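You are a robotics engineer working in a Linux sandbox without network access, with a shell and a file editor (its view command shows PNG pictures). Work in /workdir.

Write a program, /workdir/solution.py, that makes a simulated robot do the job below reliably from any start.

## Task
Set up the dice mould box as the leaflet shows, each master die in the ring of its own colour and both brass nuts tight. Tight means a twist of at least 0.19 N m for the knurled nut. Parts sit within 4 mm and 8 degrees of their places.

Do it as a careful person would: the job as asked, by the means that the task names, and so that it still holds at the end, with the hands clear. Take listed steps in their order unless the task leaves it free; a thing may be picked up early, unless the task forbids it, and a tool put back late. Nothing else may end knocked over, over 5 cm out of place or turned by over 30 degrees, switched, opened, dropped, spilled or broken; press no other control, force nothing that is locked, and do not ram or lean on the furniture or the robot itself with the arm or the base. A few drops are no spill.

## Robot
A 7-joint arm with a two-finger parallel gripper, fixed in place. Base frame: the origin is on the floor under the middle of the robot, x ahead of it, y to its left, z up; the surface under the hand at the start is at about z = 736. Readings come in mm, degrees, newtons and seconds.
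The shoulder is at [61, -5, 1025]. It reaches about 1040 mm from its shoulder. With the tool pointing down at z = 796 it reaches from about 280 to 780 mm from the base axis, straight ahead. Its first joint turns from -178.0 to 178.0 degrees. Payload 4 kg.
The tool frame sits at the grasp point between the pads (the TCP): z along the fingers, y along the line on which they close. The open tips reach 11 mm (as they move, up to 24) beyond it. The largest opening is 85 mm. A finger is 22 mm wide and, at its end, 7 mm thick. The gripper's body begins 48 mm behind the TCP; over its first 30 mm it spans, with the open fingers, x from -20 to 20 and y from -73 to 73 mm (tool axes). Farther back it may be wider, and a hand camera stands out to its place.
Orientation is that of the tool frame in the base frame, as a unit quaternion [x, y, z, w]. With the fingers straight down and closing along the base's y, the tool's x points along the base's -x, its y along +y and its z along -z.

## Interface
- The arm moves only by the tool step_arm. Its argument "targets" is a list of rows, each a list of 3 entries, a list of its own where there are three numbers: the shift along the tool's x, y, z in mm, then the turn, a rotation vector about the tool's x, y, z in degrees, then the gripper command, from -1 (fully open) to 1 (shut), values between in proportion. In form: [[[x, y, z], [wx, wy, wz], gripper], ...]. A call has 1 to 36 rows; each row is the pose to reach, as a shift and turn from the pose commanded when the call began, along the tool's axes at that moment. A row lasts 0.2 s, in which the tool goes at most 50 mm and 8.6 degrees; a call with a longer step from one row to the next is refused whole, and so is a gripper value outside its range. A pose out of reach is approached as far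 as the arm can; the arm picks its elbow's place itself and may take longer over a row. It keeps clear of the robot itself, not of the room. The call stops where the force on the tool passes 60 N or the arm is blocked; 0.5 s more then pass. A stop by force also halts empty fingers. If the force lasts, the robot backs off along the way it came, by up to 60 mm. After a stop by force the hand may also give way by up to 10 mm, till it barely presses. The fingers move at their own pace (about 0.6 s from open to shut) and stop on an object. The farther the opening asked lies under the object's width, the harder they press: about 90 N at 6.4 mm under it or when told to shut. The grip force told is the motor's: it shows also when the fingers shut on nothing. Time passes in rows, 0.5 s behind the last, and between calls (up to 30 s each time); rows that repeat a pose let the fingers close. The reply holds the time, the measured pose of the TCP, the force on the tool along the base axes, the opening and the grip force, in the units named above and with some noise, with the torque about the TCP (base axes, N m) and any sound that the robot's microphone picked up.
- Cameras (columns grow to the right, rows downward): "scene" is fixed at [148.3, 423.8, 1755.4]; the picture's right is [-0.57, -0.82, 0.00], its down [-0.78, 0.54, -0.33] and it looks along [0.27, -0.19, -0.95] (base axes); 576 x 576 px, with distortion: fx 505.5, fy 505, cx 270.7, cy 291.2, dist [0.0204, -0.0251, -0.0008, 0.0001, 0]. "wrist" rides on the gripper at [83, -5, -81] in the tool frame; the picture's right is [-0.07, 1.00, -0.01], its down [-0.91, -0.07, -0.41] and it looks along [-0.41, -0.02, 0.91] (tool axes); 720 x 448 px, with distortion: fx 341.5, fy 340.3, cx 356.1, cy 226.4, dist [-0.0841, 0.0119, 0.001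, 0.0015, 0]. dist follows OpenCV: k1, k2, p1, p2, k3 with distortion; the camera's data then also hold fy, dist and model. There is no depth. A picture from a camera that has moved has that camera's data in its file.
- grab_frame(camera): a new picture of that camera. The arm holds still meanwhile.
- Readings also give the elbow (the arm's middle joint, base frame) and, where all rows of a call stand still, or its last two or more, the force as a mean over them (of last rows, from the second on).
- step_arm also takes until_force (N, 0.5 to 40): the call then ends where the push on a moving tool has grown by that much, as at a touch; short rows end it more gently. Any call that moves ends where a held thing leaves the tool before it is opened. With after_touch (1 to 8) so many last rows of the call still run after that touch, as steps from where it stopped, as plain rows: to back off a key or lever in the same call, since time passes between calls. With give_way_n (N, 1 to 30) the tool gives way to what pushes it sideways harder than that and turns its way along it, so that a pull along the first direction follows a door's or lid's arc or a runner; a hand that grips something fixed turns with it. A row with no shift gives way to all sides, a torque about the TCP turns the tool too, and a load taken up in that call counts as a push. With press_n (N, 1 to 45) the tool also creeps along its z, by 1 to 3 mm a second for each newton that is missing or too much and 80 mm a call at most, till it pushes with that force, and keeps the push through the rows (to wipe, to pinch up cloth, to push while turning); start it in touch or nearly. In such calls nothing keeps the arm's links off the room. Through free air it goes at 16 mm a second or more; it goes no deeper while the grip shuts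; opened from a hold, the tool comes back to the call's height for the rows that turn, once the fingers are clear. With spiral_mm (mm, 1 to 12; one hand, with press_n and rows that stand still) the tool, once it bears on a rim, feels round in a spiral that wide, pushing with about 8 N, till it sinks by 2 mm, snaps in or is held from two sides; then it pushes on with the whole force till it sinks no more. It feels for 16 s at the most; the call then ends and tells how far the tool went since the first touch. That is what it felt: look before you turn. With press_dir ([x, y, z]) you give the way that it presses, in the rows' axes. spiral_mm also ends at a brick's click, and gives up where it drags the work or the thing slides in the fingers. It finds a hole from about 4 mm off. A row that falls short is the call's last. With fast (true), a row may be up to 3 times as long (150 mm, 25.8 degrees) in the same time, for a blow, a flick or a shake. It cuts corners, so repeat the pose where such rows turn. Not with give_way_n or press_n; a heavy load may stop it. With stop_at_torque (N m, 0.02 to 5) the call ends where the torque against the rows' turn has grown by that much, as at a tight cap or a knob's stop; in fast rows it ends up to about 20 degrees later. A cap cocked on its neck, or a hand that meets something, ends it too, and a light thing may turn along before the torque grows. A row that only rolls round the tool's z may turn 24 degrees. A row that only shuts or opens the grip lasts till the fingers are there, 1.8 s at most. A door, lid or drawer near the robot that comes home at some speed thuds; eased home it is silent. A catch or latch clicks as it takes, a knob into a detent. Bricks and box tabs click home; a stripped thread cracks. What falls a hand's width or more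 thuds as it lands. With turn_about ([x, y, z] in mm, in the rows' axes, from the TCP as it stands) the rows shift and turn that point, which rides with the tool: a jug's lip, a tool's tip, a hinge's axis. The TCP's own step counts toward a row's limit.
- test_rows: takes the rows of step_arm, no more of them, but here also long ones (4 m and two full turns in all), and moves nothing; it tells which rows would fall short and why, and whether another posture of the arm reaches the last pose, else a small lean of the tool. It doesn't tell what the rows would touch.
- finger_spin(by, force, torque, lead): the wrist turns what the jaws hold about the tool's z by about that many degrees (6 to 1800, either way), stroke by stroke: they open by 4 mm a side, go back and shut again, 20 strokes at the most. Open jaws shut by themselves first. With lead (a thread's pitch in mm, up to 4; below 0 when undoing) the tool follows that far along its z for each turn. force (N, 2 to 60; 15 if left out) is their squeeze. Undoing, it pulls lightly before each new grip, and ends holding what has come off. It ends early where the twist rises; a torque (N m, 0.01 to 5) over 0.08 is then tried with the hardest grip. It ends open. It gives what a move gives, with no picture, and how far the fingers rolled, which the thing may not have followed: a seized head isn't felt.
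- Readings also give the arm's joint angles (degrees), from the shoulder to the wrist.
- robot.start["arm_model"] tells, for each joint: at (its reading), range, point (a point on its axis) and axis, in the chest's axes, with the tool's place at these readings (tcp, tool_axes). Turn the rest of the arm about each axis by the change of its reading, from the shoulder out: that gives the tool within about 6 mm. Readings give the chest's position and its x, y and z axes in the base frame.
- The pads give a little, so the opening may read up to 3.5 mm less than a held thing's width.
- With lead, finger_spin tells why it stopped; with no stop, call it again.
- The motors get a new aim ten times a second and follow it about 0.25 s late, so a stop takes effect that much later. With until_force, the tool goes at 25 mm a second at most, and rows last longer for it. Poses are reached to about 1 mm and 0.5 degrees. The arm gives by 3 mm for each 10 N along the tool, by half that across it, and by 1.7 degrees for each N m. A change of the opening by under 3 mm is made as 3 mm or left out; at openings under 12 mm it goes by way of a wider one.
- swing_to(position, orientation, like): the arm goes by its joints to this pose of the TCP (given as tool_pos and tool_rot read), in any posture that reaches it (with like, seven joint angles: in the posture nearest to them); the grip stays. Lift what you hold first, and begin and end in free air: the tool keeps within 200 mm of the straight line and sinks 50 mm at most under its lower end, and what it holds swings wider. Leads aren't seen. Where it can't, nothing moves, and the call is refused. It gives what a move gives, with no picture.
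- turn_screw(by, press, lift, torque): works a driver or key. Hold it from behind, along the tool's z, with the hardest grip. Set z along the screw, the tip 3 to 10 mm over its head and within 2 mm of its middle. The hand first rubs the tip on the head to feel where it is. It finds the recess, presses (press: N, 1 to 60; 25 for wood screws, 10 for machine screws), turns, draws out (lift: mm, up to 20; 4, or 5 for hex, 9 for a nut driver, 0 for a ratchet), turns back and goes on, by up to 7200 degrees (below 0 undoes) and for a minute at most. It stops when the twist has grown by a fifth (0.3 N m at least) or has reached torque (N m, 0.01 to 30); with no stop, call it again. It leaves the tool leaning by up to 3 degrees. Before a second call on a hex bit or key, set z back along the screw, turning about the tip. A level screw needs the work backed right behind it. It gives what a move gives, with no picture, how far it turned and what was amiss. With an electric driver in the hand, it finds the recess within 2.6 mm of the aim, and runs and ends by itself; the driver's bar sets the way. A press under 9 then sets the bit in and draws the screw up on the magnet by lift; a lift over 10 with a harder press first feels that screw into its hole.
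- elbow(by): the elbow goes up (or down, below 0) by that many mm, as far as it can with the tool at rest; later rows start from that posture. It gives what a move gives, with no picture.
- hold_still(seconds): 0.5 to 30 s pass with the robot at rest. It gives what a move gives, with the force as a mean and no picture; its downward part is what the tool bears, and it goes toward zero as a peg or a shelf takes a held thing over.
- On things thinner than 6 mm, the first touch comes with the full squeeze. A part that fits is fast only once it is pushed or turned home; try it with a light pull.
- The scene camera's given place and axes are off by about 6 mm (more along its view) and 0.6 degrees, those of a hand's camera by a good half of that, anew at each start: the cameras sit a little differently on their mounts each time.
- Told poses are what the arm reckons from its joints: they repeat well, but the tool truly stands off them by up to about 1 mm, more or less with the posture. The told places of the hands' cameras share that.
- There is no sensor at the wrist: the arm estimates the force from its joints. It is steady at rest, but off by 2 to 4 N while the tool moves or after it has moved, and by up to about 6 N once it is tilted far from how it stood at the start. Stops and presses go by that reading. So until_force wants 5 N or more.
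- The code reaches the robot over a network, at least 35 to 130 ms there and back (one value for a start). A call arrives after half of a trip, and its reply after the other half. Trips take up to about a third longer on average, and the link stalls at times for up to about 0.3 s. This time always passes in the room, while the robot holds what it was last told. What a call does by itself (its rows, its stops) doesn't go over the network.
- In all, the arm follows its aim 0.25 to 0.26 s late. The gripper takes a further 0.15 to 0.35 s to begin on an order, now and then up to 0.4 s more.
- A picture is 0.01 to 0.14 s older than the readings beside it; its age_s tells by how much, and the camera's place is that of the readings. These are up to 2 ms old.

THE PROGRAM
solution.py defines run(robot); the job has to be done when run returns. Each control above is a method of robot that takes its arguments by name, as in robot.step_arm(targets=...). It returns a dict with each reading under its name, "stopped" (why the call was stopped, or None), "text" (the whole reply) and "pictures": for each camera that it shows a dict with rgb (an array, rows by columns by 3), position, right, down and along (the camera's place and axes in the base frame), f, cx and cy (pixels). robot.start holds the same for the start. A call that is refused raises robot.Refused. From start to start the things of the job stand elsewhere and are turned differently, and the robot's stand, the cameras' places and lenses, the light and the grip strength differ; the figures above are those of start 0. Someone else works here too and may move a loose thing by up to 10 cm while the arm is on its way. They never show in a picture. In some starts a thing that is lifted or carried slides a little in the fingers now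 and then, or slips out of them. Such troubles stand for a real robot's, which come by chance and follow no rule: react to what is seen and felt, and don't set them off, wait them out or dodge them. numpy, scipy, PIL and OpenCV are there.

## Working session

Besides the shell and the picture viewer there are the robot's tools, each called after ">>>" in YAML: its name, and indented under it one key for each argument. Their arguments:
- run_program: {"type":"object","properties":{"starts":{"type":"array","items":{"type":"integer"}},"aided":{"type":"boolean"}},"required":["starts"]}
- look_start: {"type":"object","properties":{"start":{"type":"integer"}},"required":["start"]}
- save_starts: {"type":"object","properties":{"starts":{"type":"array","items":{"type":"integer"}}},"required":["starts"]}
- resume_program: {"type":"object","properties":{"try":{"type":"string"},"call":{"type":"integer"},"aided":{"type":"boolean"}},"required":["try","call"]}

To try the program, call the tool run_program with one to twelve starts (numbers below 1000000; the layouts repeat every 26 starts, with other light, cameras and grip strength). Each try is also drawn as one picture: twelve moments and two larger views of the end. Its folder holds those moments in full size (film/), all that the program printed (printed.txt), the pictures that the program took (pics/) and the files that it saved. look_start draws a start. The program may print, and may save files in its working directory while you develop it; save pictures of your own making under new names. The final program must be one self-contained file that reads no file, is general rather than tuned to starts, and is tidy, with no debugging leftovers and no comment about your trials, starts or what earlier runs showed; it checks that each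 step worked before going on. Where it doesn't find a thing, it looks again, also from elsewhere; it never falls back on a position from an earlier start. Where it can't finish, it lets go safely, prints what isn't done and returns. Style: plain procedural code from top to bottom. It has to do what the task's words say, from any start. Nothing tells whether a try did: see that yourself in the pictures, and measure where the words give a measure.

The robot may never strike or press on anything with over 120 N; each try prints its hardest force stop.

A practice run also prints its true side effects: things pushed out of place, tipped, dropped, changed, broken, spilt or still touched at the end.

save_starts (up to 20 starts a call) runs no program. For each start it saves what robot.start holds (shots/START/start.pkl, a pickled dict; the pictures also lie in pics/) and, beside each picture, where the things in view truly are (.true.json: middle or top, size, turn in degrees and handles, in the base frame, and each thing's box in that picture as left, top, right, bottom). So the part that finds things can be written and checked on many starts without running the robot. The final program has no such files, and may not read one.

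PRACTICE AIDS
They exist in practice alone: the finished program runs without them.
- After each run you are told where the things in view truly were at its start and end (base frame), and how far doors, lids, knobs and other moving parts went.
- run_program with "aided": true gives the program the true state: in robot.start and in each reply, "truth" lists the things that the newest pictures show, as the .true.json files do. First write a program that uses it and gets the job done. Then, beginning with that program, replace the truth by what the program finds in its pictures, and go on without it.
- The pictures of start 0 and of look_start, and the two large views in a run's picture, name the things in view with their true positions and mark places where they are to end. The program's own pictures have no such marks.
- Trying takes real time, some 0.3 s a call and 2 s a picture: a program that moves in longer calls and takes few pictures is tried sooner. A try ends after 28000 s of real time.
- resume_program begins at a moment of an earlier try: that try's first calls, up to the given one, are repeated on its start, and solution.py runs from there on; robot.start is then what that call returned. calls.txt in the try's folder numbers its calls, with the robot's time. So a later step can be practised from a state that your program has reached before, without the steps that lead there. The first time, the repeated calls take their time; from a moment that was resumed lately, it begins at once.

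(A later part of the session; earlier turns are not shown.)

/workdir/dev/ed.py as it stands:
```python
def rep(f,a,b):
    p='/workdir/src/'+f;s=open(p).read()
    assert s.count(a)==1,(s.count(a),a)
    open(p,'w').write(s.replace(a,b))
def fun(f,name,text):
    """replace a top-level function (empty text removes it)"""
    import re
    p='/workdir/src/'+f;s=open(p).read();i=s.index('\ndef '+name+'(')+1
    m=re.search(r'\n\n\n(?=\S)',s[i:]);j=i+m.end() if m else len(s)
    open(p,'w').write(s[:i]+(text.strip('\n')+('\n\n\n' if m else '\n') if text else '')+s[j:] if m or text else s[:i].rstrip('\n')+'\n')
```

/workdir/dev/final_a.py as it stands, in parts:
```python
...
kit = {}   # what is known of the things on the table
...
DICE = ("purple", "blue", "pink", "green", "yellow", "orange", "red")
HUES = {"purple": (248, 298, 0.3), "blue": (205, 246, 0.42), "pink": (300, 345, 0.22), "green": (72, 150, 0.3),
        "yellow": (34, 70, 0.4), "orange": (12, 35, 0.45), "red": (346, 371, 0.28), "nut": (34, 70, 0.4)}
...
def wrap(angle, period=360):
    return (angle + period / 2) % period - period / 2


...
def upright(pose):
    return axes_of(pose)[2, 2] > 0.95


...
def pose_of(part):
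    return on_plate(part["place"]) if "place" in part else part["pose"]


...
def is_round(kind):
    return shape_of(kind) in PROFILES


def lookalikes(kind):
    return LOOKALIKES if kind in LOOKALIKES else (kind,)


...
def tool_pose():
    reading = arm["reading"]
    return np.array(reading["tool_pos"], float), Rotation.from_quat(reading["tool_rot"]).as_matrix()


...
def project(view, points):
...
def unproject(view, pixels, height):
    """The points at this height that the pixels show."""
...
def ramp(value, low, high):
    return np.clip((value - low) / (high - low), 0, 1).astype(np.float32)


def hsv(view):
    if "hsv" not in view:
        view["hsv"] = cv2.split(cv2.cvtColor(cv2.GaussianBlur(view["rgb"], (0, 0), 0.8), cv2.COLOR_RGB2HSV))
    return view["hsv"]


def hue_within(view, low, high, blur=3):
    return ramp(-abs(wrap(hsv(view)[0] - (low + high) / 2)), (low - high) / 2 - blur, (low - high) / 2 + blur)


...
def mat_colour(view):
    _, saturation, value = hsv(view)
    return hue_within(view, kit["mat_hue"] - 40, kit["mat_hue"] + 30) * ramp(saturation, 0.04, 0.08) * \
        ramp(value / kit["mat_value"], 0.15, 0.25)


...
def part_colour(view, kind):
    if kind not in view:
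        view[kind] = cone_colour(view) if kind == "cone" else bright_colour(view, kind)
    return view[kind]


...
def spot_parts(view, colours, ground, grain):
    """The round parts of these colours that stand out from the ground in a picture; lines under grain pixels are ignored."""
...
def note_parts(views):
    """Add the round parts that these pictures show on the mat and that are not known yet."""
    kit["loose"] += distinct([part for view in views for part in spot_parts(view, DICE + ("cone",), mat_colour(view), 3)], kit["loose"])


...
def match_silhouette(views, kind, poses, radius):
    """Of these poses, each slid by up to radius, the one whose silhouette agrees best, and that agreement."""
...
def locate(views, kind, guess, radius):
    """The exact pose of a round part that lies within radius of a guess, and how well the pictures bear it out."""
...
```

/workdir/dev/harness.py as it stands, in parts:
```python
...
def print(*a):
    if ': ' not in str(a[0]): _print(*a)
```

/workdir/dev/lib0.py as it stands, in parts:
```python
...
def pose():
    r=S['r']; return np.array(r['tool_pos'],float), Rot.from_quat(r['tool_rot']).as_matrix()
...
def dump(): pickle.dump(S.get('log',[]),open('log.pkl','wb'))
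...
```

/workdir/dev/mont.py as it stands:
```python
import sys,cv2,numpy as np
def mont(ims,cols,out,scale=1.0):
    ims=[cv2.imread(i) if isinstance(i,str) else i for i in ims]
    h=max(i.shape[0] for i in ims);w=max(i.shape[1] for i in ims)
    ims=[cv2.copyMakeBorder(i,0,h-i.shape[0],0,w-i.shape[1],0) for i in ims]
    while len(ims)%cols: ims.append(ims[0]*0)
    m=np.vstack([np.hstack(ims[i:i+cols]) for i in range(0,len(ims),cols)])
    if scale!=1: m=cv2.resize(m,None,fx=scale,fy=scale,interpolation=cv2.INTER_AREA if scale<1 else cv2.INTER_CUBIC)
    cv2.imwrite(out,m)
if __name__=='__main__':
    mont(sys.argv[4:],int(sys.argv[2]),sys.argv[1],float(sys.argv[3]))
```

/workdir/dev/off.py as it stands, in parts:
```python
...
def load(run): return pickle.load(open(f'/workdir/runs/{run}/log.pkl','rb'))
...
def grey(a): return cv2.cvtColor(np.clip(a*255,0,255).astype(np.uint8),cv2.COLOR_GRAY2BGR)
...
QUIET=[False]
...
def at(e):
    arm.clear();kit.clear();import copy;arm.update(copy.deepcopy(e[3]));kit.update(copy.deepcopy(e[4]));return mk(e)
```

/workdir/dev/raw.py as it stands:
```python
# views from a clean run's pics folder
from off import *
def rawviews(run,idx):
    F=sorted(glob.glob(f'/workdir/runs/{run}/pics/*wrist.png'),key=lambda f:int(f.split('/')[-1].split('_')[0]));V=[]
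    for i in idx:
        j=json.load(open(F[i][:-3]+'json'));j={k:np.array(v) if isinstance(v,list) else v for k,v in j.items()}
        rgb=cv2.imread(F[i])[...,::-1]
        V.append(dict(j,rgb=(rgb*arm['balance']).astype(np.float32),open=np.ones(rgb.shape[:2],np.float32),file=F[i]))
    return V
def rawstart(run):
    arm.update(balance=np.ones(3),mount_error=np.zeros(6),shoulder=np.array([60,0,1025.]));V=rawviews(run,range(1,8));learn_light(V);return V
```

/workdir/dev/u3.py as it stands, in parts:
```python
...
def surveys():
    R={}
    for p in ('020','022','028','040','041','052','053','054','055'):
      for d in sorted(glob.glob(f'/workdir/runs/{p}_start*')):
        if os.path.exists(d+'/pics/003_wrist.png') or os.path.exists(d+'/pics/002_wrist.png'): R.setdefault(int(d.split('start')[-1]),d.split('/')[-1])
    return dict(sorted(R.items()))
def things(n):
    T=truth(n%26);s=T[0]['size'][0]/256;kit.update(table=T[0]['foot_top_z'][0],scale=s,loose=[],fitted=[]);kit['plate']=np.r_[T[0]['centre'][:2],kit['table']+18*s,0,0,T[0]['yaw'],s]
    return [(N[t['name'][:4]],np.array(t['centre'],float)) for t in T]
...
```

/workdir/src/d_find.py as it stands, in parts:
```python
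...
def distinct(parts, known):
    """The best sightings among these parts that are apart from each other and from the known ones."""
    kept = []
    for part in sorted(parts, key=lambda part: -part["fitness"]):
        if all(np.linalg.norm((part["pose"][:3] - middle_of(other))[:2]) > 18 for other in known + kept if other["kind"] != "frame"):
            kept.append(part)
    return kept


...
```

```bash
cd /workdir; grep -n "lookalikes\|LOOKALIKES\|HUES\|examined" src/*.py | cut -c1-190; sed -n 1,308p src/f_handle.py
```

```text
src/a_head.py:40:HUES = {"purple": (248, 298, 0.3), "blue": (205, 246, 0.42), "pink": (300, 345, 0.22), "green": (72, 150, 0.3),
src/a_head.py:49:LOOKALIKES = ("yellow", "nut")
src/b_motion.py:56:def lookalikes(kind):
src/b_motion.py:57:    return LOOKALIKES if kind in LOOKALIKES else (kind,)
src/c_camera.py:119:    low, high, pale = HUES[kind]
src/c_camera.py:120:    if kind in LOOKALIKES:
src/d_find.py:55:            kind = LOOKALIKES[int(width > 24.5)] if colour in LOOKALIKES else colour
src/d_find.py:61:                parts.append(dict(kind=kind, pose=pose_from(np.r_[middle[:2], kit["table"]], np.eye(3)), examined=False,
src/d_find.py:93:    return [dict(kind=kind, pose=pose_from(middle, LEVEL), examined=False, fitness=areas.max())]
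src/d_find.py:98:    loose, fitted = ([part for part in kit[state] if part["kind"] in lookalikes(kind)] for state in ("loose", "fitted"))
src/d_find.py:99:    if len(loose + fitted) >= sum(COUNTS[shape_of(other)] for other in lookalikes(kind)):
src/d_find.py:169:    _, order = linear_sum_assignment(wrap(hues - [np.mean(HUES[colour][:2]) for colour in DICE]) ** 2)
src/d_find.py:185:        kit["loose"] += [dict(kind=kind, pose=np.r_[placed(tops, [0, slot, -WALL_HEIGHT / 2]), tops[3:]], fitness=1, examined=True)
src/d_find.py:198:        kit["loose"].append(dict(kind="frame", pose=pose, fitness=1, examined=True))
src/d_find.py:211:            part["examined"] = part["kind"] not in LOOKALIKES
src/d_find.py:232:    return without_parts(view, [part for part in kit["fitted"] if part["kind"] in lookalikes(kind)])
src/d_find.py:425:        kind, pose = match_round(views, lookalikes(kind), middle) if is_round(kind) else (kind, match_flat(views, kind, middle))
src/d_find.py:427:            part.update(kind=kind, pose=pose, examined=True)
src/f_handle.py:7:    known = sorted((part for part in kit["loose"] if part["kind"] in lookalikes(kind)), key=lambda part: (part["kind"] != kind, -part["fitness"]))
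src/f_handle.py:9:        if not part["examined"]:
src/f_handle.py:11:        if part["examined"] and part["kind"] == kind:
src/f_handle.py:106:    kit["loose"].append(dict(part, pose=pose, fitness=9, examined=in_slot, moves=part.get("moves", 0) + 1))
src/f_handle.py:209:        kit["loose"].append(dict(kind=kind, pose=np.r_[pose[:3] + UP * proud, pose[3:]], fitness=9, examined=True))


# ---------------------------------------------------------------- taking and fitting parts

def pick_out(robot, kind, views):
    """A loose part of this kind whose pose is known, or None."""
    known = sorted((part for part in kit["loose"] if part["kind"] in lookalikes(kind)), key=lambda part: (part["kind"] != kind, -part["fitness"]))
    for part in strays(views, kind) + known:
        if not part["examined"]:
            examine(robot, part)
        if part["examined"] and part["kind"] == kind:
            return part
    return None


def choose(robot, kind):
    """Find a loose part of this kind, looking first where something went amiss and then over the whole table."""
    views = []
    while kit["doubtful"]:
        set_jaws(robot, 85)
        views.append(look_at(robot, np.r_[kit["doubtful"].pop()[:2], kit["table"]], 380))
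    note_parts(views)
    part = pick_out(robot, kind, views) or pick_out(robot, kind, survey(robot))
    if not part:
        raise Setback("it was not found")
    return part


def pose_seen(view, part):
    """The pose of a part by the last picture before it is taken; None if it has gone."""
    kind, guess = part["kind"], part["pose"]
    if not upright(guess):
        return guess
    if is_round(kind):
        pose, merit = locate([view], kind, guess, 18)
        return pose if merit > CREDIBLE else None
    if kind == "frame":
        pose, share = fit([view], warmth, frame_edges, guess, [3, 3, 0.3, 0, 0, 2, 0], (7, 4, 2))
        say('# frame', pose - guess, share)
        return pose if share > 0.6 else None
    pose, share = fit([view], coolness, lambda view, pose: wall_edges(kind, guess), guess, [1, 1, 0, 0, 0, 0.5, 0])
    say('# wall', pose - guess, share)
    return pose if share > 0.5 else guess


def take(robot, part, grip):
    """Look at the part from close by, grip it and lift it."""
    position, axes = grip["position"], grip["axes"]
    set_jaws(robot, grip["opening"])
    travel(robot, position - 50 * axes[:, 2], axes)
    pose = pose_seen(snapshot(robot), part)
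    if pose is None:
        forget(part)
        kit["doubtful"].append(part["pose"][:3])
        raise Setback("it is not where it was seen")
    swivel = turn([0, 0, pose[5] - part["pose"][5]])
    position, axes = pose[:3] + swivel @ (position - part["pose"][:3]), swivel @ axes
    position[2], part["pose"] = grip["position"][2], pose
    if np.linalg.norm(position - grip["position"]) > 3 and awkwardness(position, axes, grip["opening"], obstacles(part)) > grip["cost"] + 10:
        raise Setback("it has to be taken from another side")
    glide(robot, position - 36 * axes[:, 2], axes)
    glide(robot, position, pace=5, until_force=9)
    if np.linalg.norm(arm["aim"][0] - position) < 2:
        width = set_jaws(robot, grip["width"] - 6)
        if -3.6 < width - grip["width"] < (8 if is_round(part["kind"]) and not upright(pose) else 3) and arm["reading"]["grip_force"] > 15:
            reached, reached_axes = tool_pose()
            origin = (pose[:3] - reached) @ reached_axes
            origin[1] = (pose[:3] - position) @ axes[:, 1]
            arm["held"] = dict(part=part, width=width, axes=axes.T @ axes_of(pose), origin=origin)
    forget(part)
    kit["misses"] = 0 if arm["held"] else kit["misses"] + 1
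    if not arm["held"]:
        kit["doubtful"].append(pose[:3])
        raise Setback("the fingers did not get hold of it")
    lift(robot, 20, pace=7)


def tool_for(point, heading, grip):
    """The tool pose that brings the held part to rest on a point."""
    axes = hand(heading, grip["last_tilt"]) @ grip["hold"] @ arm["held"]["axes"].T
    return point + UP * grip["rise"] - axes @ arm["held"]["origin"], axes


def release(robot, direction):
    """Open the fingers and draw them away."""
    width, arm["held"] = arm["held"]["width"], None
    set_jaws(robot, width + 8)
    glide(robot, arm["aim"][0] + 55 * direction, pace=20)


def set_down(robot, position, axes, depth=0.0):
    """Lower the held part till it rests, at about this tool pose, on the mat or in a slot of this depth, and leave it there."""
    in_slot = depth > 1
    travel(robot, position + UP * (70 if in_slot else 20), axes)
    if arm["held"]["part"]["kind"] in WALLS: snapshot(robot)  #DBG
    if in_slot:
        lead_in(robot, position, depth, 3.0)
    else:
        lower(robot, position[2] - 4, force=5, pace=2)
    part, pose = arm["held"]["part"], held_pose()
    if in_slot:
        right_way_up = np.sign(axes_of(pose)[2, 2] + 0.5)
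        pose = pose_from(position + axes @ arm["held"]["origin"], axes @ arm["held"]["axes"] * [1, right_way_up, right_way_up])
    release(robot, -axes[:, 2])
    kit["tallest"] = body(part["kind"], pose)[:, 2].max()
    kit["loose"].append(dict(part, pose=pose, fitness=9, examined=in_slot, moves=part.get("moves", 0) + 1))


def drag(robot, part):
    """Shift a part that the fingers cannot get round into the open with their shut tips."""
    position, axes, shift = plan_dragging(part)
    say('# NOTE drag', shift)
    set_jaws(robot, 0)
    travel(robot, position + UP * 30, axes)
    forget(part)
    kit["doubtful"].append(middle_of(part) + shift / 2)
    kit["misses"] = 0
    if is_round(part["kind"]):
        lower(robot, position[2] - 8, force=5, pace=2)
        glide(robot, arm["aim"][0] + shift, pace=2, press_n=6, press_dir=(-UP @ axes).tolist())
    else:
        lower(robot, position[2], force=5, pace=2)
        glide(robot, arm["aim"][0] + shift, pace=3, until_force=12)
    lift(robot, 40)


def rearrange(robot, part):
    grip = kit["misses"] < 3 and plan_rearranging(part)
    if grip:
        take(robot, part, grip)
        set_down(robot, *tool_for(grip["point"], grip["heading"], grip), floor_at(grip["point"]) - grip["point"][2])
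    else:
        drag(robot, part)


def check_hold(view):
    """See how the frame or a die hangs in the fingers. A die, which the jaws centre, also shows how far the camera sits to the side."""
    kind, guess = arm["held"]["part"]["kind"], held_pose()
    position, axes = tool_pose()
    if kind == "frame":
        pose, share = max((fit([view], warmth, frame_edges, guess, [3, 3, 4, 3, 4, 1, 0], reaches)
                           for reaches in ((5, 3, 2), (16, 12, 8, 5, 3, 2))), key=lambda result: result[1])
        say('# hold', pose - guess, share)
        if share < 0.5:
            raise Setback("it has slid in the fingers")
        arm["held"].update(origin=(pose[:3] - position) @ axes, axes=axes.T @ axes_of(pose))
    elif kind in DICE:
        pose, share = fit([view], lambda view: contrast(view, kind, guess, False),
                          lambda view, pose: round_edges(view, pose, kind), guess, [3, 3, 0, 0, 0, 0, 0], (8, 4, 2))
        ahead, aside, _ = (pose - guess)[:3] @ axes
        say('# hold', (pose - guess)[:3] @ axes, round(share, 2))
        if share > 0.7 and abs(aside) < 2:
            arm["mount_error"][0] -= aside / (1.2 + len(kit["fitted"]))
            arm["held"]["origin"][0] += ahead * (abs(ahead) > 1.8)


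def lead_in(robot, home, depth, entry):
    """Lower the held part toward the tool position at which it is home, till it is in its seat by more than entry.

    Where it meets the rim, it is lifted and tried a little to the side, along a widening spiral.
    """
    rim, deepest, best, index = home[2] + depth, np.inf, 0, 0
    for trial in range(1, 40):
        height = lower(robot, rim + 3, force=7, pace=4)
        if height < rim + 5:
            height = lower(robot, home[2] - 4, force=7, pace=1.2)
        say('# short', round(height - home[2], 1), trial, (tool_pose()[0] - home) @ tool_pose()[1])
        if height < rim - entry:
            return
        rim = max(rim, height) if height < home[2] + depth + 8 else rim
        deepest, best = (height, index) if height < deepest or index == best else (deepest, best)
        index = best if deepest < rim - entry else trial
        lift(robot, max(rim - height, 0) + 4, pace=4)
        glide(robot, np.r_[home[:2], arm["aim"][0][2]] + 0.5 * np.sqrt(index) * along(137.5 * index))
    raise Setback("it did not go into its seat")


def in_place(robot, view, part):
    """Whether a fitted round part stands in its place, by this picture or by one more; if not, it counts as lost."""
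    pose = on_plate(part["place"])
    say('# stands %.2f' % match_silhouette([view], part["kind"], [pose], 3)[1])
    if match_silhouette([view], part["kind"], [pose], 3)[1] > 0.35 or \
            match_silhouette([look_at(robot, pose[:3], 260, 50)], part["kind"], [pose], 3)[1] > 0.35:
        return True
    kit["fitted"] = [other for other in kit["fitted"] if other is not part]
    kit["doubtful"].append(pose[:3])
    return False


def feel(robot, point, axes):
    """Press on a surface at about this point with the shut finger tips; returns its height."""
    position = point + UP * tip_reach(0)
    set_jaws(robot, 0)
    travel(robot, position + UP * 30, axes)
    lower(robot, position[2] + 9, force=7, pace=5)
    height = lower(robot, position[2] - 12, force=12, pace=1.5) - tip_reach(0)
    lift(robot, 20)
    return height


def press_wall(robot, kind, place):
    """Press a wall home and check by touch how high it stands."""
    pose = on_plate(place)
    top = placed(pose, UP * WALL_HEIGHT / 2)
    proud = feel(robot, top, hand(heading_of(arm["aim"][1]))) - top[2]
    say('# NOTE proud', round(proud, 1))
    lift(robot, 20)
    if proud > 2:
        kit["loose"].append(dict(kind=kind, pose=np.r_[pose[:3] + UP * proud, pose[3:]], fitness=9, examined=True))
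    if not -3 < proud <= 2:
        kit["doubtful"].append(pose[:3])
        raise Setback("it does not stand in its groove")


def line_up(robot, seat, side, grip, hover):
    """Bring the held part above its seat and aim it by a picture; returns the tool position at which it is home."""
    for _ in range(3):
        home, axes = tool_for(on_plate(seat)[:3], kit["plate"][5] + side, grip)
        travel(robot, home + UP * 85, axes)
        lower(robot, home[2] + hover, force=9, pace=5)
        view = snapshot(robot)
        check_hold(view)
        if track_plate(view, kit["plate"]):
            home, axes = tool_for(on_plate(seat)[:3], kit["plate"][5] + side, grip)
            glide(robot, np.r_[home[:2], arm["aim"][0][2]], axes)
            return home
        find_plate_again(robot)
    raise Setback("the plate could not be made out")


def is_fitted(place):
    return any(np.array_equal(part["place"], place) for part in kit["fitted"])


def fit_part(robot, kind, place):
    """One attempt to bring a part of this kind to its place, [x, y, z, yaw]; False if it was only made ready for that."""
    if is_fitted(place):
        return True
    part, shape, scale = choose(robot, kind), shape_of(kind), kit["scale"]
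    seat = np.add(place, [0, 0, np.vstack(pieces(kind))[:, 2].min(), 0])
    ways, sides, tilts = (crosswise(part), range(0, 360, 15), [0]) if is_round(kind) else (by_faces(part), (0, 180), range(0, 46, 5))
    if kind == "nut":
        sides = azimuth(place) + np.array([0, -45, 45])
    goals = [(on_plate(seat)[:3] + UP * SHORTFALL, on_plate(seat)[5] + side) for side in sides]
    grip = upright(part["pose"]) and plan(part, ways, tilts, PAD_HEIGHTS[shape] * scale, goals)
    if not grip:
        rearrange(robot, part)
        return False
    take(robot, part, grip)
    depth = SEAT_DEPTHS[shape] * scale
    home = line_up(robot, seat, grip["heading"] - kit["plate"][5], grip, 16 + (WALL_HEIGHT * scale if kind == "short wall" else depth))
    lead_in(robot, home, depth, 3.0 if kind in WALLS else depth - SHORTFALL * scale)
    release(robot, UP)
    if kind in WALLS:
        press_wall(robot, kind, place)
    kit["fitted"].append(dict(kind=kind, place=place))
    view = snapshot(robot)
    track_plate(view, kit["plate"])
    if is_round(kind) and not in_place(robot, view, kit["fitted"][-1]):
        raise Setback("it does not stand in its place")
    return True


def review(robot):
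    """Look whether all dice and cones still stand in their places, unless nothing has gone amiss since the last look."""
    if kit["reviewed"]:
        return
    set_jaws(robot, 85)
    view = look_at(robot, kit["plate"][:3], 260)
    if not track_plate(view, kit["plate"]):
        find_plate_again(robot)
    for part in kit["fitted"]:
        if is_round(part["kind"]):
            in_place(robot, view, part)
    kit["reviewed"] = True


def let_go(robot):
    """Free the hand after a setback: a held part is put down on a clear patch of the mat."""
    if not arm["held"]:
        set_jaws(robot, max(arm["opening"], arm["reading"]["gripper_width"] + 4))
    lift(robot, 20, pace=7)
    if arm["held"]:
        part, pose, (position, axes), points = arm["held"]["part"], held_pose(), tool_pose(), obstacles()
        offset = position - np.r_[pose[:2], body(part["kind"], pose)[:, 2].min()]
        choices = []
        for spot, side in product(free_spots(part), range(-120, 121, 30)):
            swivel = turn([0, 0, bearing(spot) + side - heading_of(axes)])
            choices.append((spot + swivel @ offset, swivel @ axes))
        set_down(robot, *min(choices, key=lambda choice: awkwardness(*choice, arm["held"]["width"] + 8, points)))


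def persist(robot, name, action, *arguments):
    """Repeat an action till it tells of success, freeing the hand after each setback; False if it never does."""
    if not (action is fit_part and is_fitted(arguments[1]) or action is review): say('## ', name, arm['reading']['clock'])  #DBG
    for _ in range(ATTEMPTS):
        try:
            if arm["held"]:
                let_go(robot)
            if action(robot, *arguments) is not False:
                return True
        except (Setback, robot.Refused) as setback:
            print(f"{name}: {setback}")
            say('# SETBACK', name, setback)
            kit["reviewed"] = False
            with suppress(Setback, robot.Refused):
                let_go(robot)
    return False
```

```bash
cd /workdir/dev; cat > u6.py <<'E'
# survey spotting against the truth, for two sets of hue ranges
from u3 import *
OLD=dict(HUES);NEW=dict(HUES,pink=(300,347,.22),red=(348,379,.28),orange=(19,39,.45),yellow=(39.5,70,.4),nut=(39.5,70,.4))
for n,r in surveys().items():
    row=[]
    for H in (OLD,NEW):
        HUES.update(H);V=rawstart(r);T=things(n)
        for v in V: v['open'][330:,:]=0
        note_parts(V);L=kit['loose'];bad=[];used=[]
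        for k,c in T:
            if k not in DICE: continue
            near=[p for p in L if np.linalg.norm((c-p['pose'][:3])[:2])<20]
            used+=[id(p) for p in near]
            if not near: bad.append('no '+k)
            elif near[0]['kind'] not in lookalikes(k): bad.append(k+' as '+near[0]['kind'])
        rest=[p['kind'] for p in L if id(p) not in used]
        if sorted(rest)!=['cone']*4+['nut']*2: bad.append({k:rest.count(k) for k in rest})
        row.append(bad)
    if any(row): print(n,*row)
E
time python3 u6.py
```

```text
102 [{'nut': 2, 'cone': 5}] [{'nut': 2, 'cone': 5}]
103 [{'cone': 5, 'nut': 2}] [{'cone': 5, 'nut': 2}]
106 [{'cone': 5, 'nut': 2}] [{'cone': 5, 'nut': 2}]
108 [{'cone': 5, 'nut': 2}] [{'cone': 5, 'nut': 2}]
202 ['green as cone', {'cone': 5, 'nut': 2}] ['green as cone', {'cone': 5, 'nut': 2}]
203 [{'cone': 5, 'nut': 2}] [{'cone': 5, 'nut': 2}]
207 [{'cone': 4, 'nut': 2, 'yellow': 1}] []
402 [{'nut': 2, 'cone': 5}] [{'nut': 2, 'cone': 5}]
404 [{'cone': 4, 'nut': 2, 'yellow': 1}] [{'cone': 4, 'nut': 2, 'yellow': 1}]
405 [{'nut': 2, 'cone': 6}] [{'nut': 2, 'cone': 6}]
406 [{'cone': 4, 'nut': 3}] [{'cone': 4, 'nut': 3}]
407 [{'cone': 5, 'nut': 2, 'yellow': 1}] [{'cone': 5, 'nut': 2, 'yellow': 1}]
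409 ['no purple'] ['no purple']
410 [{'cone': 5, 'nut': 2}] [{'cone': 5, 'nut': 2}]
519 ['green as cone'] ['green as cone']
522 [{'nut': 2, 'cone': 6}] [{'nut': 2, 'cone': 6}]
523 ['no purple', {'cone': 4, 'nut': 2, 'yellow': 1}] ['no purple', {'cone': 4, 'nut': 2, 'yellow': 1}]
524 [{'cone': 5, 'nut': 2}] [{'cone': 5, 'nut': 2}]
525 ['red as orange', {'nut': 2, 'cone': 4, 'yellow': 1}] [{'nut': 2, 'cone': 4, 'yellow': 1}]
527 [{'cone': 6, 'nut': 2}] [{'cone': 6, 'nut': 2}]
real	1m24.588s
user	1m23.876s
sys	0m1.580s
```

```bash
cd /workdir/dev; cat ../runs/052_start519/printed.txt; cat > u7.py <<'E'
from u3 import *
HUES.update(pink=(300,347,.22),red=(348,379,.28),orange=(19,39,.45),yellow=(39.5,70,.4),nut=(39.5,70,.4))
ims=[]
for n,r,kind in ((519,'052_start519','green'),(202,'028_start202','green'),(409,'041_start409','purple'),(523,'052_start523','purple')):
    V=rawstart(r);T=dict(things(n));c=T[kind]
    for i,v in enumerate(V):
        u=project(v,c).round().astype(int)
        if not(0<u[0]<720 and 0<u[1]<448): continue
        a=np.clip(u-40,0,[640,368]);sl=np.s_[a[1]:a[1]+80,a[0]:a[0]+80]
        P=[p for p in spot_parts(v,[kind,'cone'],mat_colour(v),3) if np.linalg.norm((p['pose'][:3]-c)[:2])<25]
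        print(n,i,u,[(p['kind'],round(p['fitness'],2)) for p in P])
        ims.append(cv2.resize(np.hstack([bgr(v)[sl],grey(part_colour(v,kind))[sl],grey(part_colour(v,'cone'))[sl]]),None,fx=2,fy=2))
while len(ims)%3: ims.append(ims[0]*0)
cv2.imwrite('m1.png',np.vstack([np.hstack(ims[i:i+3]) for i in range(0,len(ims),3)]))
E
python3 u7.py
```

```text
fitting the purple die: it slipped out of the fingers
fitting the pink die: it slipped out of the fingers
fitting the green die: it was not found
fitting the red die: the fingers did not get hold of it
The first nut bears a twist of 0.45 N m.
The second nut bears a twist of 0.43 N m.
The first nut bears a twist of 0.59 N m.
The second nut bears a twist of 0.66 N m.
The mould box is set up and both nuts are tight.
519 0 [157 399] []
519 1 [270 306] [('green', np.float64(1.74))]
519 2 [446 303] [('green', np.float64(1.79)), ('cone', np.float64(1.82))]
202 0 [122 291] [('green', np.float64(1.67)), ('cone', np.float64(1.21))]
202 1 [338 217] [('green', np.float64(1.79)), ('cone', np.float64(1.82))]
202 2 [557 283] [('green', np.float64(1.7))]
409 0 [268 334] [('purple', np.float64(1.85))]
409 1 [433 324] [('purple', np.float64(1.83))]
409 2 [569 409] []
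523 0 [227 398] [('purple', np.float64(1.5))]
523 1 [352 345] [('purple', np.float64(1.86))]
523 2 [490 370] [('purple', np.float64(1.8)), ('cone', np.float64(1.23))]
```

View /workdir/dev/m1.png

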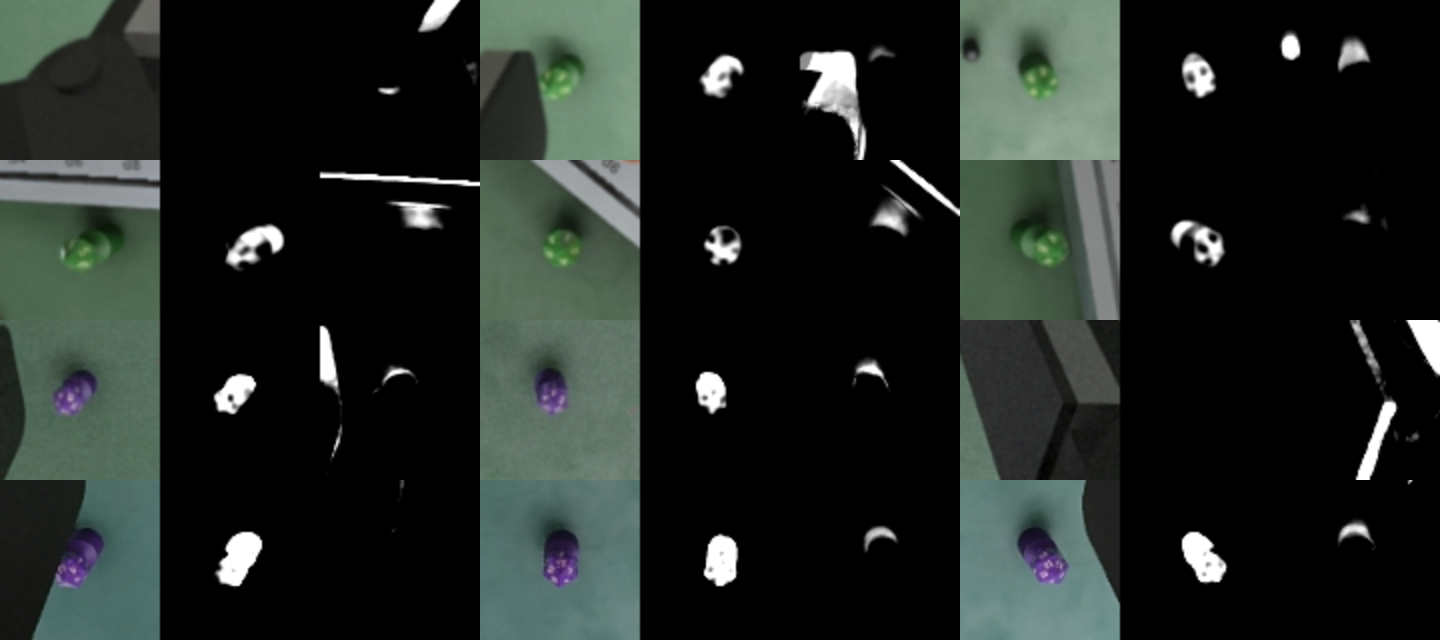

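```bash
cd /workdir/dev; python3 - <<'E'
from ed import *
rep('a_head.py','''"pink": (300, 345, 0.22), "green": (72, 150, 0.3),
        "yellow": (34, 70, 0.4), "orange": (12, 35, 0.45), "red": (346, 371, 0.28), "nut": (34, 70, 0.4)}''','''"pink": (300, 347, 0.22), "green": (72, 150, 0.3),
        "yellow": (39.5, 70, 0.4), "orange": (19, 39.5, 0.45), "red": (348, 379, 0.28), "nut": (39.5, 70, 0.4)}''')
rep('d_find.py','''    """The best sightings among these parts that are apart from each other and from the known ones."""
    kept = []
    for part in sorted(parts, key=lambda part: -part["fitness"]):''','''    """The best sightings that are apart from each other and from the known parts. Cones rank last, since a shadow looks like one."""
    kept = []
    for part in sorted(parts, key=lambda part: (part["kind"] == "cone", -part["fitness"])):''')
E
cat > u8.py <<'E'
from u3 import *
R=[]
for n,r in surveys().items():
    V=rawstart(r);c=dict(things(n))['green'];q=[]
    for v in V:
        u=project(v,c).round().astype(int)
        if not(12<u[0]<708 and 12<u[1]<320): continue
        _,g,b=cv2.split(cv2.GaussianBlur(v['rgb'],(0,0),.8)[u[1]-5:u[1]+6,u[0]-5:u[0]+6]);q.append(np.quantile((g-b)/(g+5),[.2,.5,.8]))
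    if q: R.append(np.r_[n,kit['mat_hue'],kit['mat_tint'],np.max(q,axis=0),np.max(q,axis=0)-kit['mat_tint']])
R=np.array(R);print(R[np.argsort(R[:,-2])][:14]);print(R[:,2].min(),R[:,2].max(),R[:,4].min(),R[:,4].max())
E
python3 u8.py
```

```text
[[300.   132.09   0.28   0.34   0.43   0.51   0.06   0.15   0.23]
 [409.   136.16   0.17   0.28   0.35   0.43   0.11   0.17   0.26]
 [516.   144.28   0.18   0.32   0.36   0.41   0.15   0.18   0.23]
 [202.   124.48   0.23   0.36   0.43   0.49   0.13   0.2    0.26]
 [525.   138.81   0.19   0.35   0.4    0.44   0.16   0.21   0.25]
 [205.   133.38   0.15   0.33   0.38   0.43   0.17   0.23   0.27]
 [109.   173.46   0.1    0.3    0.33   0.37   0.2    0.23   0.27]
 [108.   133.23   0.22   0.39   0.46   0.5    0.17   0.24   0.28]
 [111.   146.27   0.16   0.34   0.4    0.45   0.18   0.24   0.29]
 [200.   139.5    0.17   0.37   0.41   0.46   0.19   0.24   0.28]
 [521.   138.01   0.17   0.36   0.41   0.47   0.2    0.24   0.3 ]
 [102.   148.53   0.15   0.32   0.4    0.45   0.17   0.25   0.3 ]
 [410.   165.13   0.1    0.23   0.35   0.44   0.13   0.25   0.34]
 [206.   137.13   0.16   0.35   0.42   0.46   0.19   0.26   0.3 ]]
0.1 0.28287994861602783 0.3284507095813751 0.5254440903663635
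```

```bash
cd /workdir/dev; cat > u7.py <<'E'
from u3 import *
ims=[];S=surveys()
for n in (300,409,516,525,108,109):
    kind='green';V=rawstart(S[n]);T=dict(things(n));c=T[kind];k=0
    for i,v in enumerate(V):
        u=project(v,c).round().astype(int)
        if not(0<u[0]<720 and 0<u[1]<380) or k==3: continue
        k+=1;a=np.clip(u-40,0,[640,368]);sl=np.s_[a[1]:a[1]+80,a[0]:a[0]+80]
        P=[p for p in spot_parts(v,[kind],mat_colour(v),3) if np.linalg.norm((p['pose'][:3]-c)[:2])<25]
        _,g,b=cv2.split(cv2.GaussianBlur(v['rgb'],(0,0),.8));t=(g-b)/(g+5)-kit['mat_tint'];m=cv2.erode((mat_colour(v)>.9).astype(np.uint8),np.ones((5,5),np.uint8))>0
        print(n,i,u,[round(p['fitness'],2) for p in P],'mat',np.quantile(t[m],[.01,.5,.99,.998]))
        ims.append(cv2.resize(np.hstack([bgr(v)[sl],grey(part_colour(v,kind))[sl],grey(t*2.5)[sl]]),None,fx=2,fy=2))
    while len(ims)%3: ims.append(ims[0]*0)
cv2.imwrite('m1.png',np.vstack([np.hstack(ims[i:i+3]) for i in range(0,len(ims),3)]))
E
python3 u7.py
```

```text
300 0 [291 265] [np.float64(1.64)] mat [-0.2  -0.05  0.04  0.08]
300 1 [478 295] [] mat [-0.14 -0.02  0.04  0.05]
409 0 [ 30 323] [np.float64(1.63)] mat [-0.1  -0.03  0.03  0.08]
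409 1 [207 160] [np.float64(1.9)] mat [-0.09 -0.01  0.03  0.08]
409 2 [499 148] [np.float64(1.93)] mat [-0.08 -0.01  0.04  0.13]
516 3 [617 196] [np.float64(1.58)] mat [-0.12  0.    0.06  0.08]
516 4 [301 152] [np.float64(1.65)] mat [-0.11  0.01  0.05  0.06]
516 5 [  8 254] [np.float64(1.59)] mat [-0.11 -0.01  0.05  0.12]
525 1 [178  13] [np.float64(1.8)] mat [-0.11 -0.02  0.04  0.14]
525 2 [559  20] [np.float64(1.8)] mat [-0.1  -0.01  0.05  0.14]
525 3 [603 272] [] mat [-0.1   0.    0.05  0.08]
108 1 [138 104] [np.float64(1.78)] mat [-0.11 -0.01  0.04  0.14]
108 2 [472  77] [] mat [-0.1  -0.01  0.05  0.17]
108 3 [512 336] [] mat [-0.06  0.    0.06  0.07]
109 1 [183  22] [np.float64(1.85)] mat [-0.11 -0.08 -0.05 -0.03]
109 2 [566  29] [np.float64(1.79)] mat [-0.1  -0.07 -0.04 -0.03]
109 3 [616 279] [] mat [-0.09 -0.07 -0.04 -0.02]
```

View /workdir/dev/m1.png

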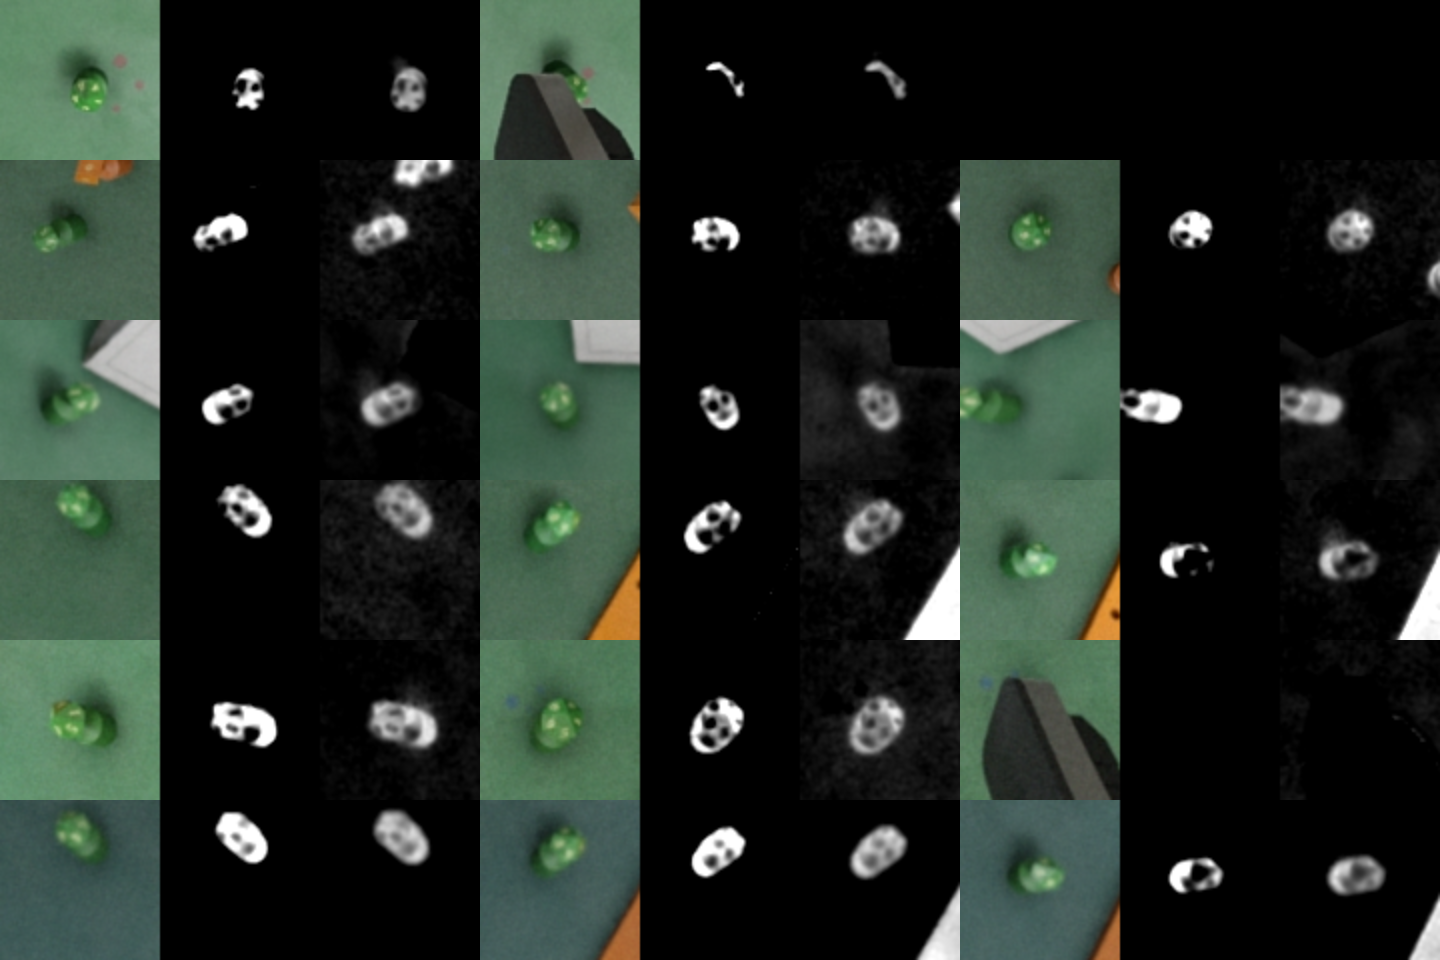

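```bash
cd /workdir/dev; cat > u9.py <<'E'
# close-up merits with old and new colour limits
from off import *
QUIET[0]=True
NEW=dict(HUES);OLD=dict(HUES,pink=(300,345,.22),red=(346,371,.28),orange=(12,35,.45),yellow=(34,70,.4),nut=(34,70,.4))
G=[.12,.26];_b=bright_colour
def bright_colour(view,kind):
    if kind!='green': return _b(view,kind)
    _, green, blue = cv2.split(cv2.GaussianBlur(view["rgb"], (0, 0), 0.8))
    return hue_within(view, 72, 150) * ramp((green - blue) / (green + 5) - kit["mat_tint"], *G)
R={}
for r in sys.argv[2:]:
    for i,e in enumerate(load(r)):
        if 'plate' not in e[4] or e[3]['held']: continue
        v=at(e);tcp=tool_pose()[0]
        for st in ('loose','fitted'):
          for p in kit[st]:
            k=p['kind'];pose=pose_of(p)
            if not is_round(k) or not upright(pose) or np.linalg.norm((pose[:3]-tcp)[:2])>10 or tcp[2]-pose[2]>90: continue
            row=[];ps=[]
            for H,g in ((OLD,(.12,.26)),(NEW,(.08,.2))):
                HUES.update(H);G[:]=g;w={a:b for a,b in v.items() if a not in HUES}
                if st=='loose': q,m=locate([w],k,pose,18)
                else: q,m=match_silhouette([w],k,[pose],3)
                row.append(m);ps.append(q)
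                if k!='green' and st=='loose': row.append(locate([w],'green',pose,18)[1])
                else: row.append(0)
            R.setdefault((k,st),[]).append([int(r.split('start')[1]),i]+row+[np.linalg.norm((ps[0]-ps[1])[:2])])
pickle.dump(R,open(sys.argv[1],'wb'))
E
(python3 u9.py r1.pkl 041_start40{0,1,2,3,4,5} 040_start300 040_start301 > /tmp/o1 2>&1 &  python3 u9.py r2.pkl 041_start40{6,7,8,9} 041_start41{0,1} 040_start302 028_start202 > /tmp/o2 2>&1; wait); cat /tmp/o1 /tmp/o2
cat > u10.py <<'E'
import pickle,numpy as np
np.set_printoptions(precision=2,suppress=True,linewidth=170)
A,B=[pickle.load(open(f,'rb')) for f in('r1.pkl','r2.pkl')]
for k in sorted(A):
    x=np.array(A[k]+B.get(k,[]));print(k,len(x),'old',np.sort(x[:,2])[:3],'%.2f'%np.median(x[:,2]),'new',np.sort(x[:,4])[:3],'%.2f'%np.median(x[:,4]),'as green %.2f %.2f'%(x[:,3].max(),x[:,5].max()),'shift',np.sort(x[:,6])[-2:])
E
python3 u10.py
```

```text
('blue', 'fitted') 12 old [0.62 0.62 0.64] 0.70 new [0.62 0.62 0.64] 0.70 as green 0.00 0.00 shift [0. 0.]
('blue', 'loose') 18 old [0.03 0.08 0.14] 1.06 new [0.03 0.08 0.14] 1.06 as green 0.22 0.22 shift [0. 0.]
('cone', 'fitted') 48 old [0.47 0.51 0.54] 0.66 new [0.47 0.51 0.54] 0.66 as green 0.00 0.00 shift [0. 0.]
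('cone', 'loose') 62 old [1.04 1.05 1.06] 1.12 new [1.04 1.05 1.06] 1.12 as green 0.28 0.28 shift [0. 0.]
('green', 'fitted') 12 old [0.24 0.41 0.47] 0.61 new [0.24 0.41 0.47] 0.61 as green 0.00 0.00 shift [0. 0.]
('green', 'loose') 13 old [0.85 0.86 0.88] 0.97 new [0.85 0.86 0.88] 0.97 as green 0.00 0.00 shift [0. 0.]
('nut', 'fitted') 925 old [-0.07 -0.02 -0.01] 0.42 new [-0.08 -0.03 -0.02] 0.37 as green 0.00 0.00 shift [5.98 6.93]
('nut', 'loose') 32 old [1.12 1.12 1.15] 1.22 new [1.12 1.12 1.15] 1.22 as green 0.30 0.30 shift [0.   0.01]
('orange', 'fitted') 12 old [0.63 0.63 0.65] 0.68 new [0.27 0.35 0.43] 0.51 as green 0.00 0.00 shift [4.08 5.33]
('orange', 'loose') 12 old [1.08 1.1  1.1 ] 1.11 new [0.81 0.95 0.98] 1.09 as green 0.13 0.13 shift [0.02 0.02]
('pink', 'fitted') 12 old [0.52 0.57 0.61] 0.63 new [0.6  0.63 0.63] 0.68 as green 0.00 0.00 shift [0.99 0.99]
('pink', 'loose') 13 old [0.83 0.87 0.88] 0.98 new [0.87 0.89 0.93] 1.02 as green 0.19 0.19 shift [0.01 0.01]
('purple', 'fitted') 12 old [0.58 0.62 0.63] 0.66 new [0.58 0.62 0.63] 0.66 as green 0.00 0.00 shift [0. 0.]
('purple', 'loose') 13 old [0.8  0.84 0.88] 0.96 new [0.8  0.84 0.88] 0.96 as green 0.15 0.15 shift [0. 0.]
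('red', 'fitted') 12 old [0.5  0.52 0.54] 0.64 new [0.48 0.5  0.55] 0.64 as green 0.00 0.00 shift [1.57 2.1 ]
('red', 'loose') 12 old [0.68 0.72 0.76] 0.85 new [0.78 0.8  0.82] 0.89 as green 0.14 0.14 shift [0.04 0.04]
('yellow', 'fitted') 12 old [0.69 0.69 0.72] 0.73 new [0.63 0.67 0.68] 0.69 as green 0.00 0.00 shift [0.7 0.7]
('yellow', 'loose') 15 old [0.15 1.05 1.07] 1.11 new [0.15 1.05 1.07] 1.11 as green 0.22 0.22 shift [0. 0.]
```

```bash
cd /workdir/dev; cat > u11.py <<'E'
# median hue of each blob, by the true kind
from u3 import *
HUES.update(pink=(300,350,.22),red=(345,380,.28),orange=(12,41,.45),yellow=(34,70,.4),nut=(34,70,.4))
R={}
for n,r in surveys().items():
    V=rawstart(r);T=[t for t in things(n) if t[0] in DICE]
    for v in V:
        for colour in ('pink','red','orange','yellow'):
            mask=(part_colour(v,colour)>.5).astype(np.uint8);mask=cv2.morphologyEx(mask,cv2.MORPH_OPEN,np.ones((3,3),np.uint8));mask=cv2.morphologyEx(mask,cv2.MORPH_CLOSE,np.ones((5,5),np.uint8))
            for c in cv2.findContours(mask,cv2.RETR_EXTERNAL,cv2.CHAIN_APPROX_NONE)[0]:
                if not 35<len(c)<200: continue
                blob=cv2.fillConvexPoly(np.zeros_like(mask),cv2.convexHull(c),1);m=unproject(v,np.argwhere(blob)[:,::-1],kit['table']+18).mean(0)
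                k,p=min(T,key=lambda t:np.linalg.norm((t[1]-m)[:2]))
                if np.linalg.norm((p-m)[:2])<18 and blob.sum()>120: R.setdefault((k,colour),[]).append([n,*np.quantile(wrap(hsv(v)[0][blob>0]),[.5,.7])])
for k in sorted(R):
    x=np.array(R[k]);print(k,len(x),*[(np.sort(x[:,j])[[0,1,2,len(x)//2,-3,-2,-1]] if len(x)>2 else x[:,j]).round() for j in(1,2)])
E
python3 u11.py
```

```text
('orange', 'orange') 173 [21. 21. 22. 28. 34. 34. 35.] [22. 23. 23. 30. 35. 36. 37.]
('orange', 'red') 4 [18. 18. 18. 18. 18. 18. 19.] [19. 19. 19. 19. 19. 19. 19.]
('orange', 'yellow') 4 [35. 35. 36. 36. 35. 36. 38.] [36. 37. 37. 37. 37. 37. 40.]
('pink', 'pink') 152 [-36. -35. -35. -26. -19. -18. -18.] [-35. -34. -33. -24. -16. -15. -14.]
('red', 'orange') 3 [13. 13. 16. 13. 13. 13. 16.] [15. 16. 19. 16. 15. 16. 19.]
('red', 'red') 162 [-4. -4. -4.  6. 12. 13. 13.] [-2. -2. -2.  8. 14. 15. 15.]
('yellow', 'yellow') 173 [46. 46. 47. 51. 55. 55. 56.] [48. 48. 49. 53. 58. 58. 60.]
```

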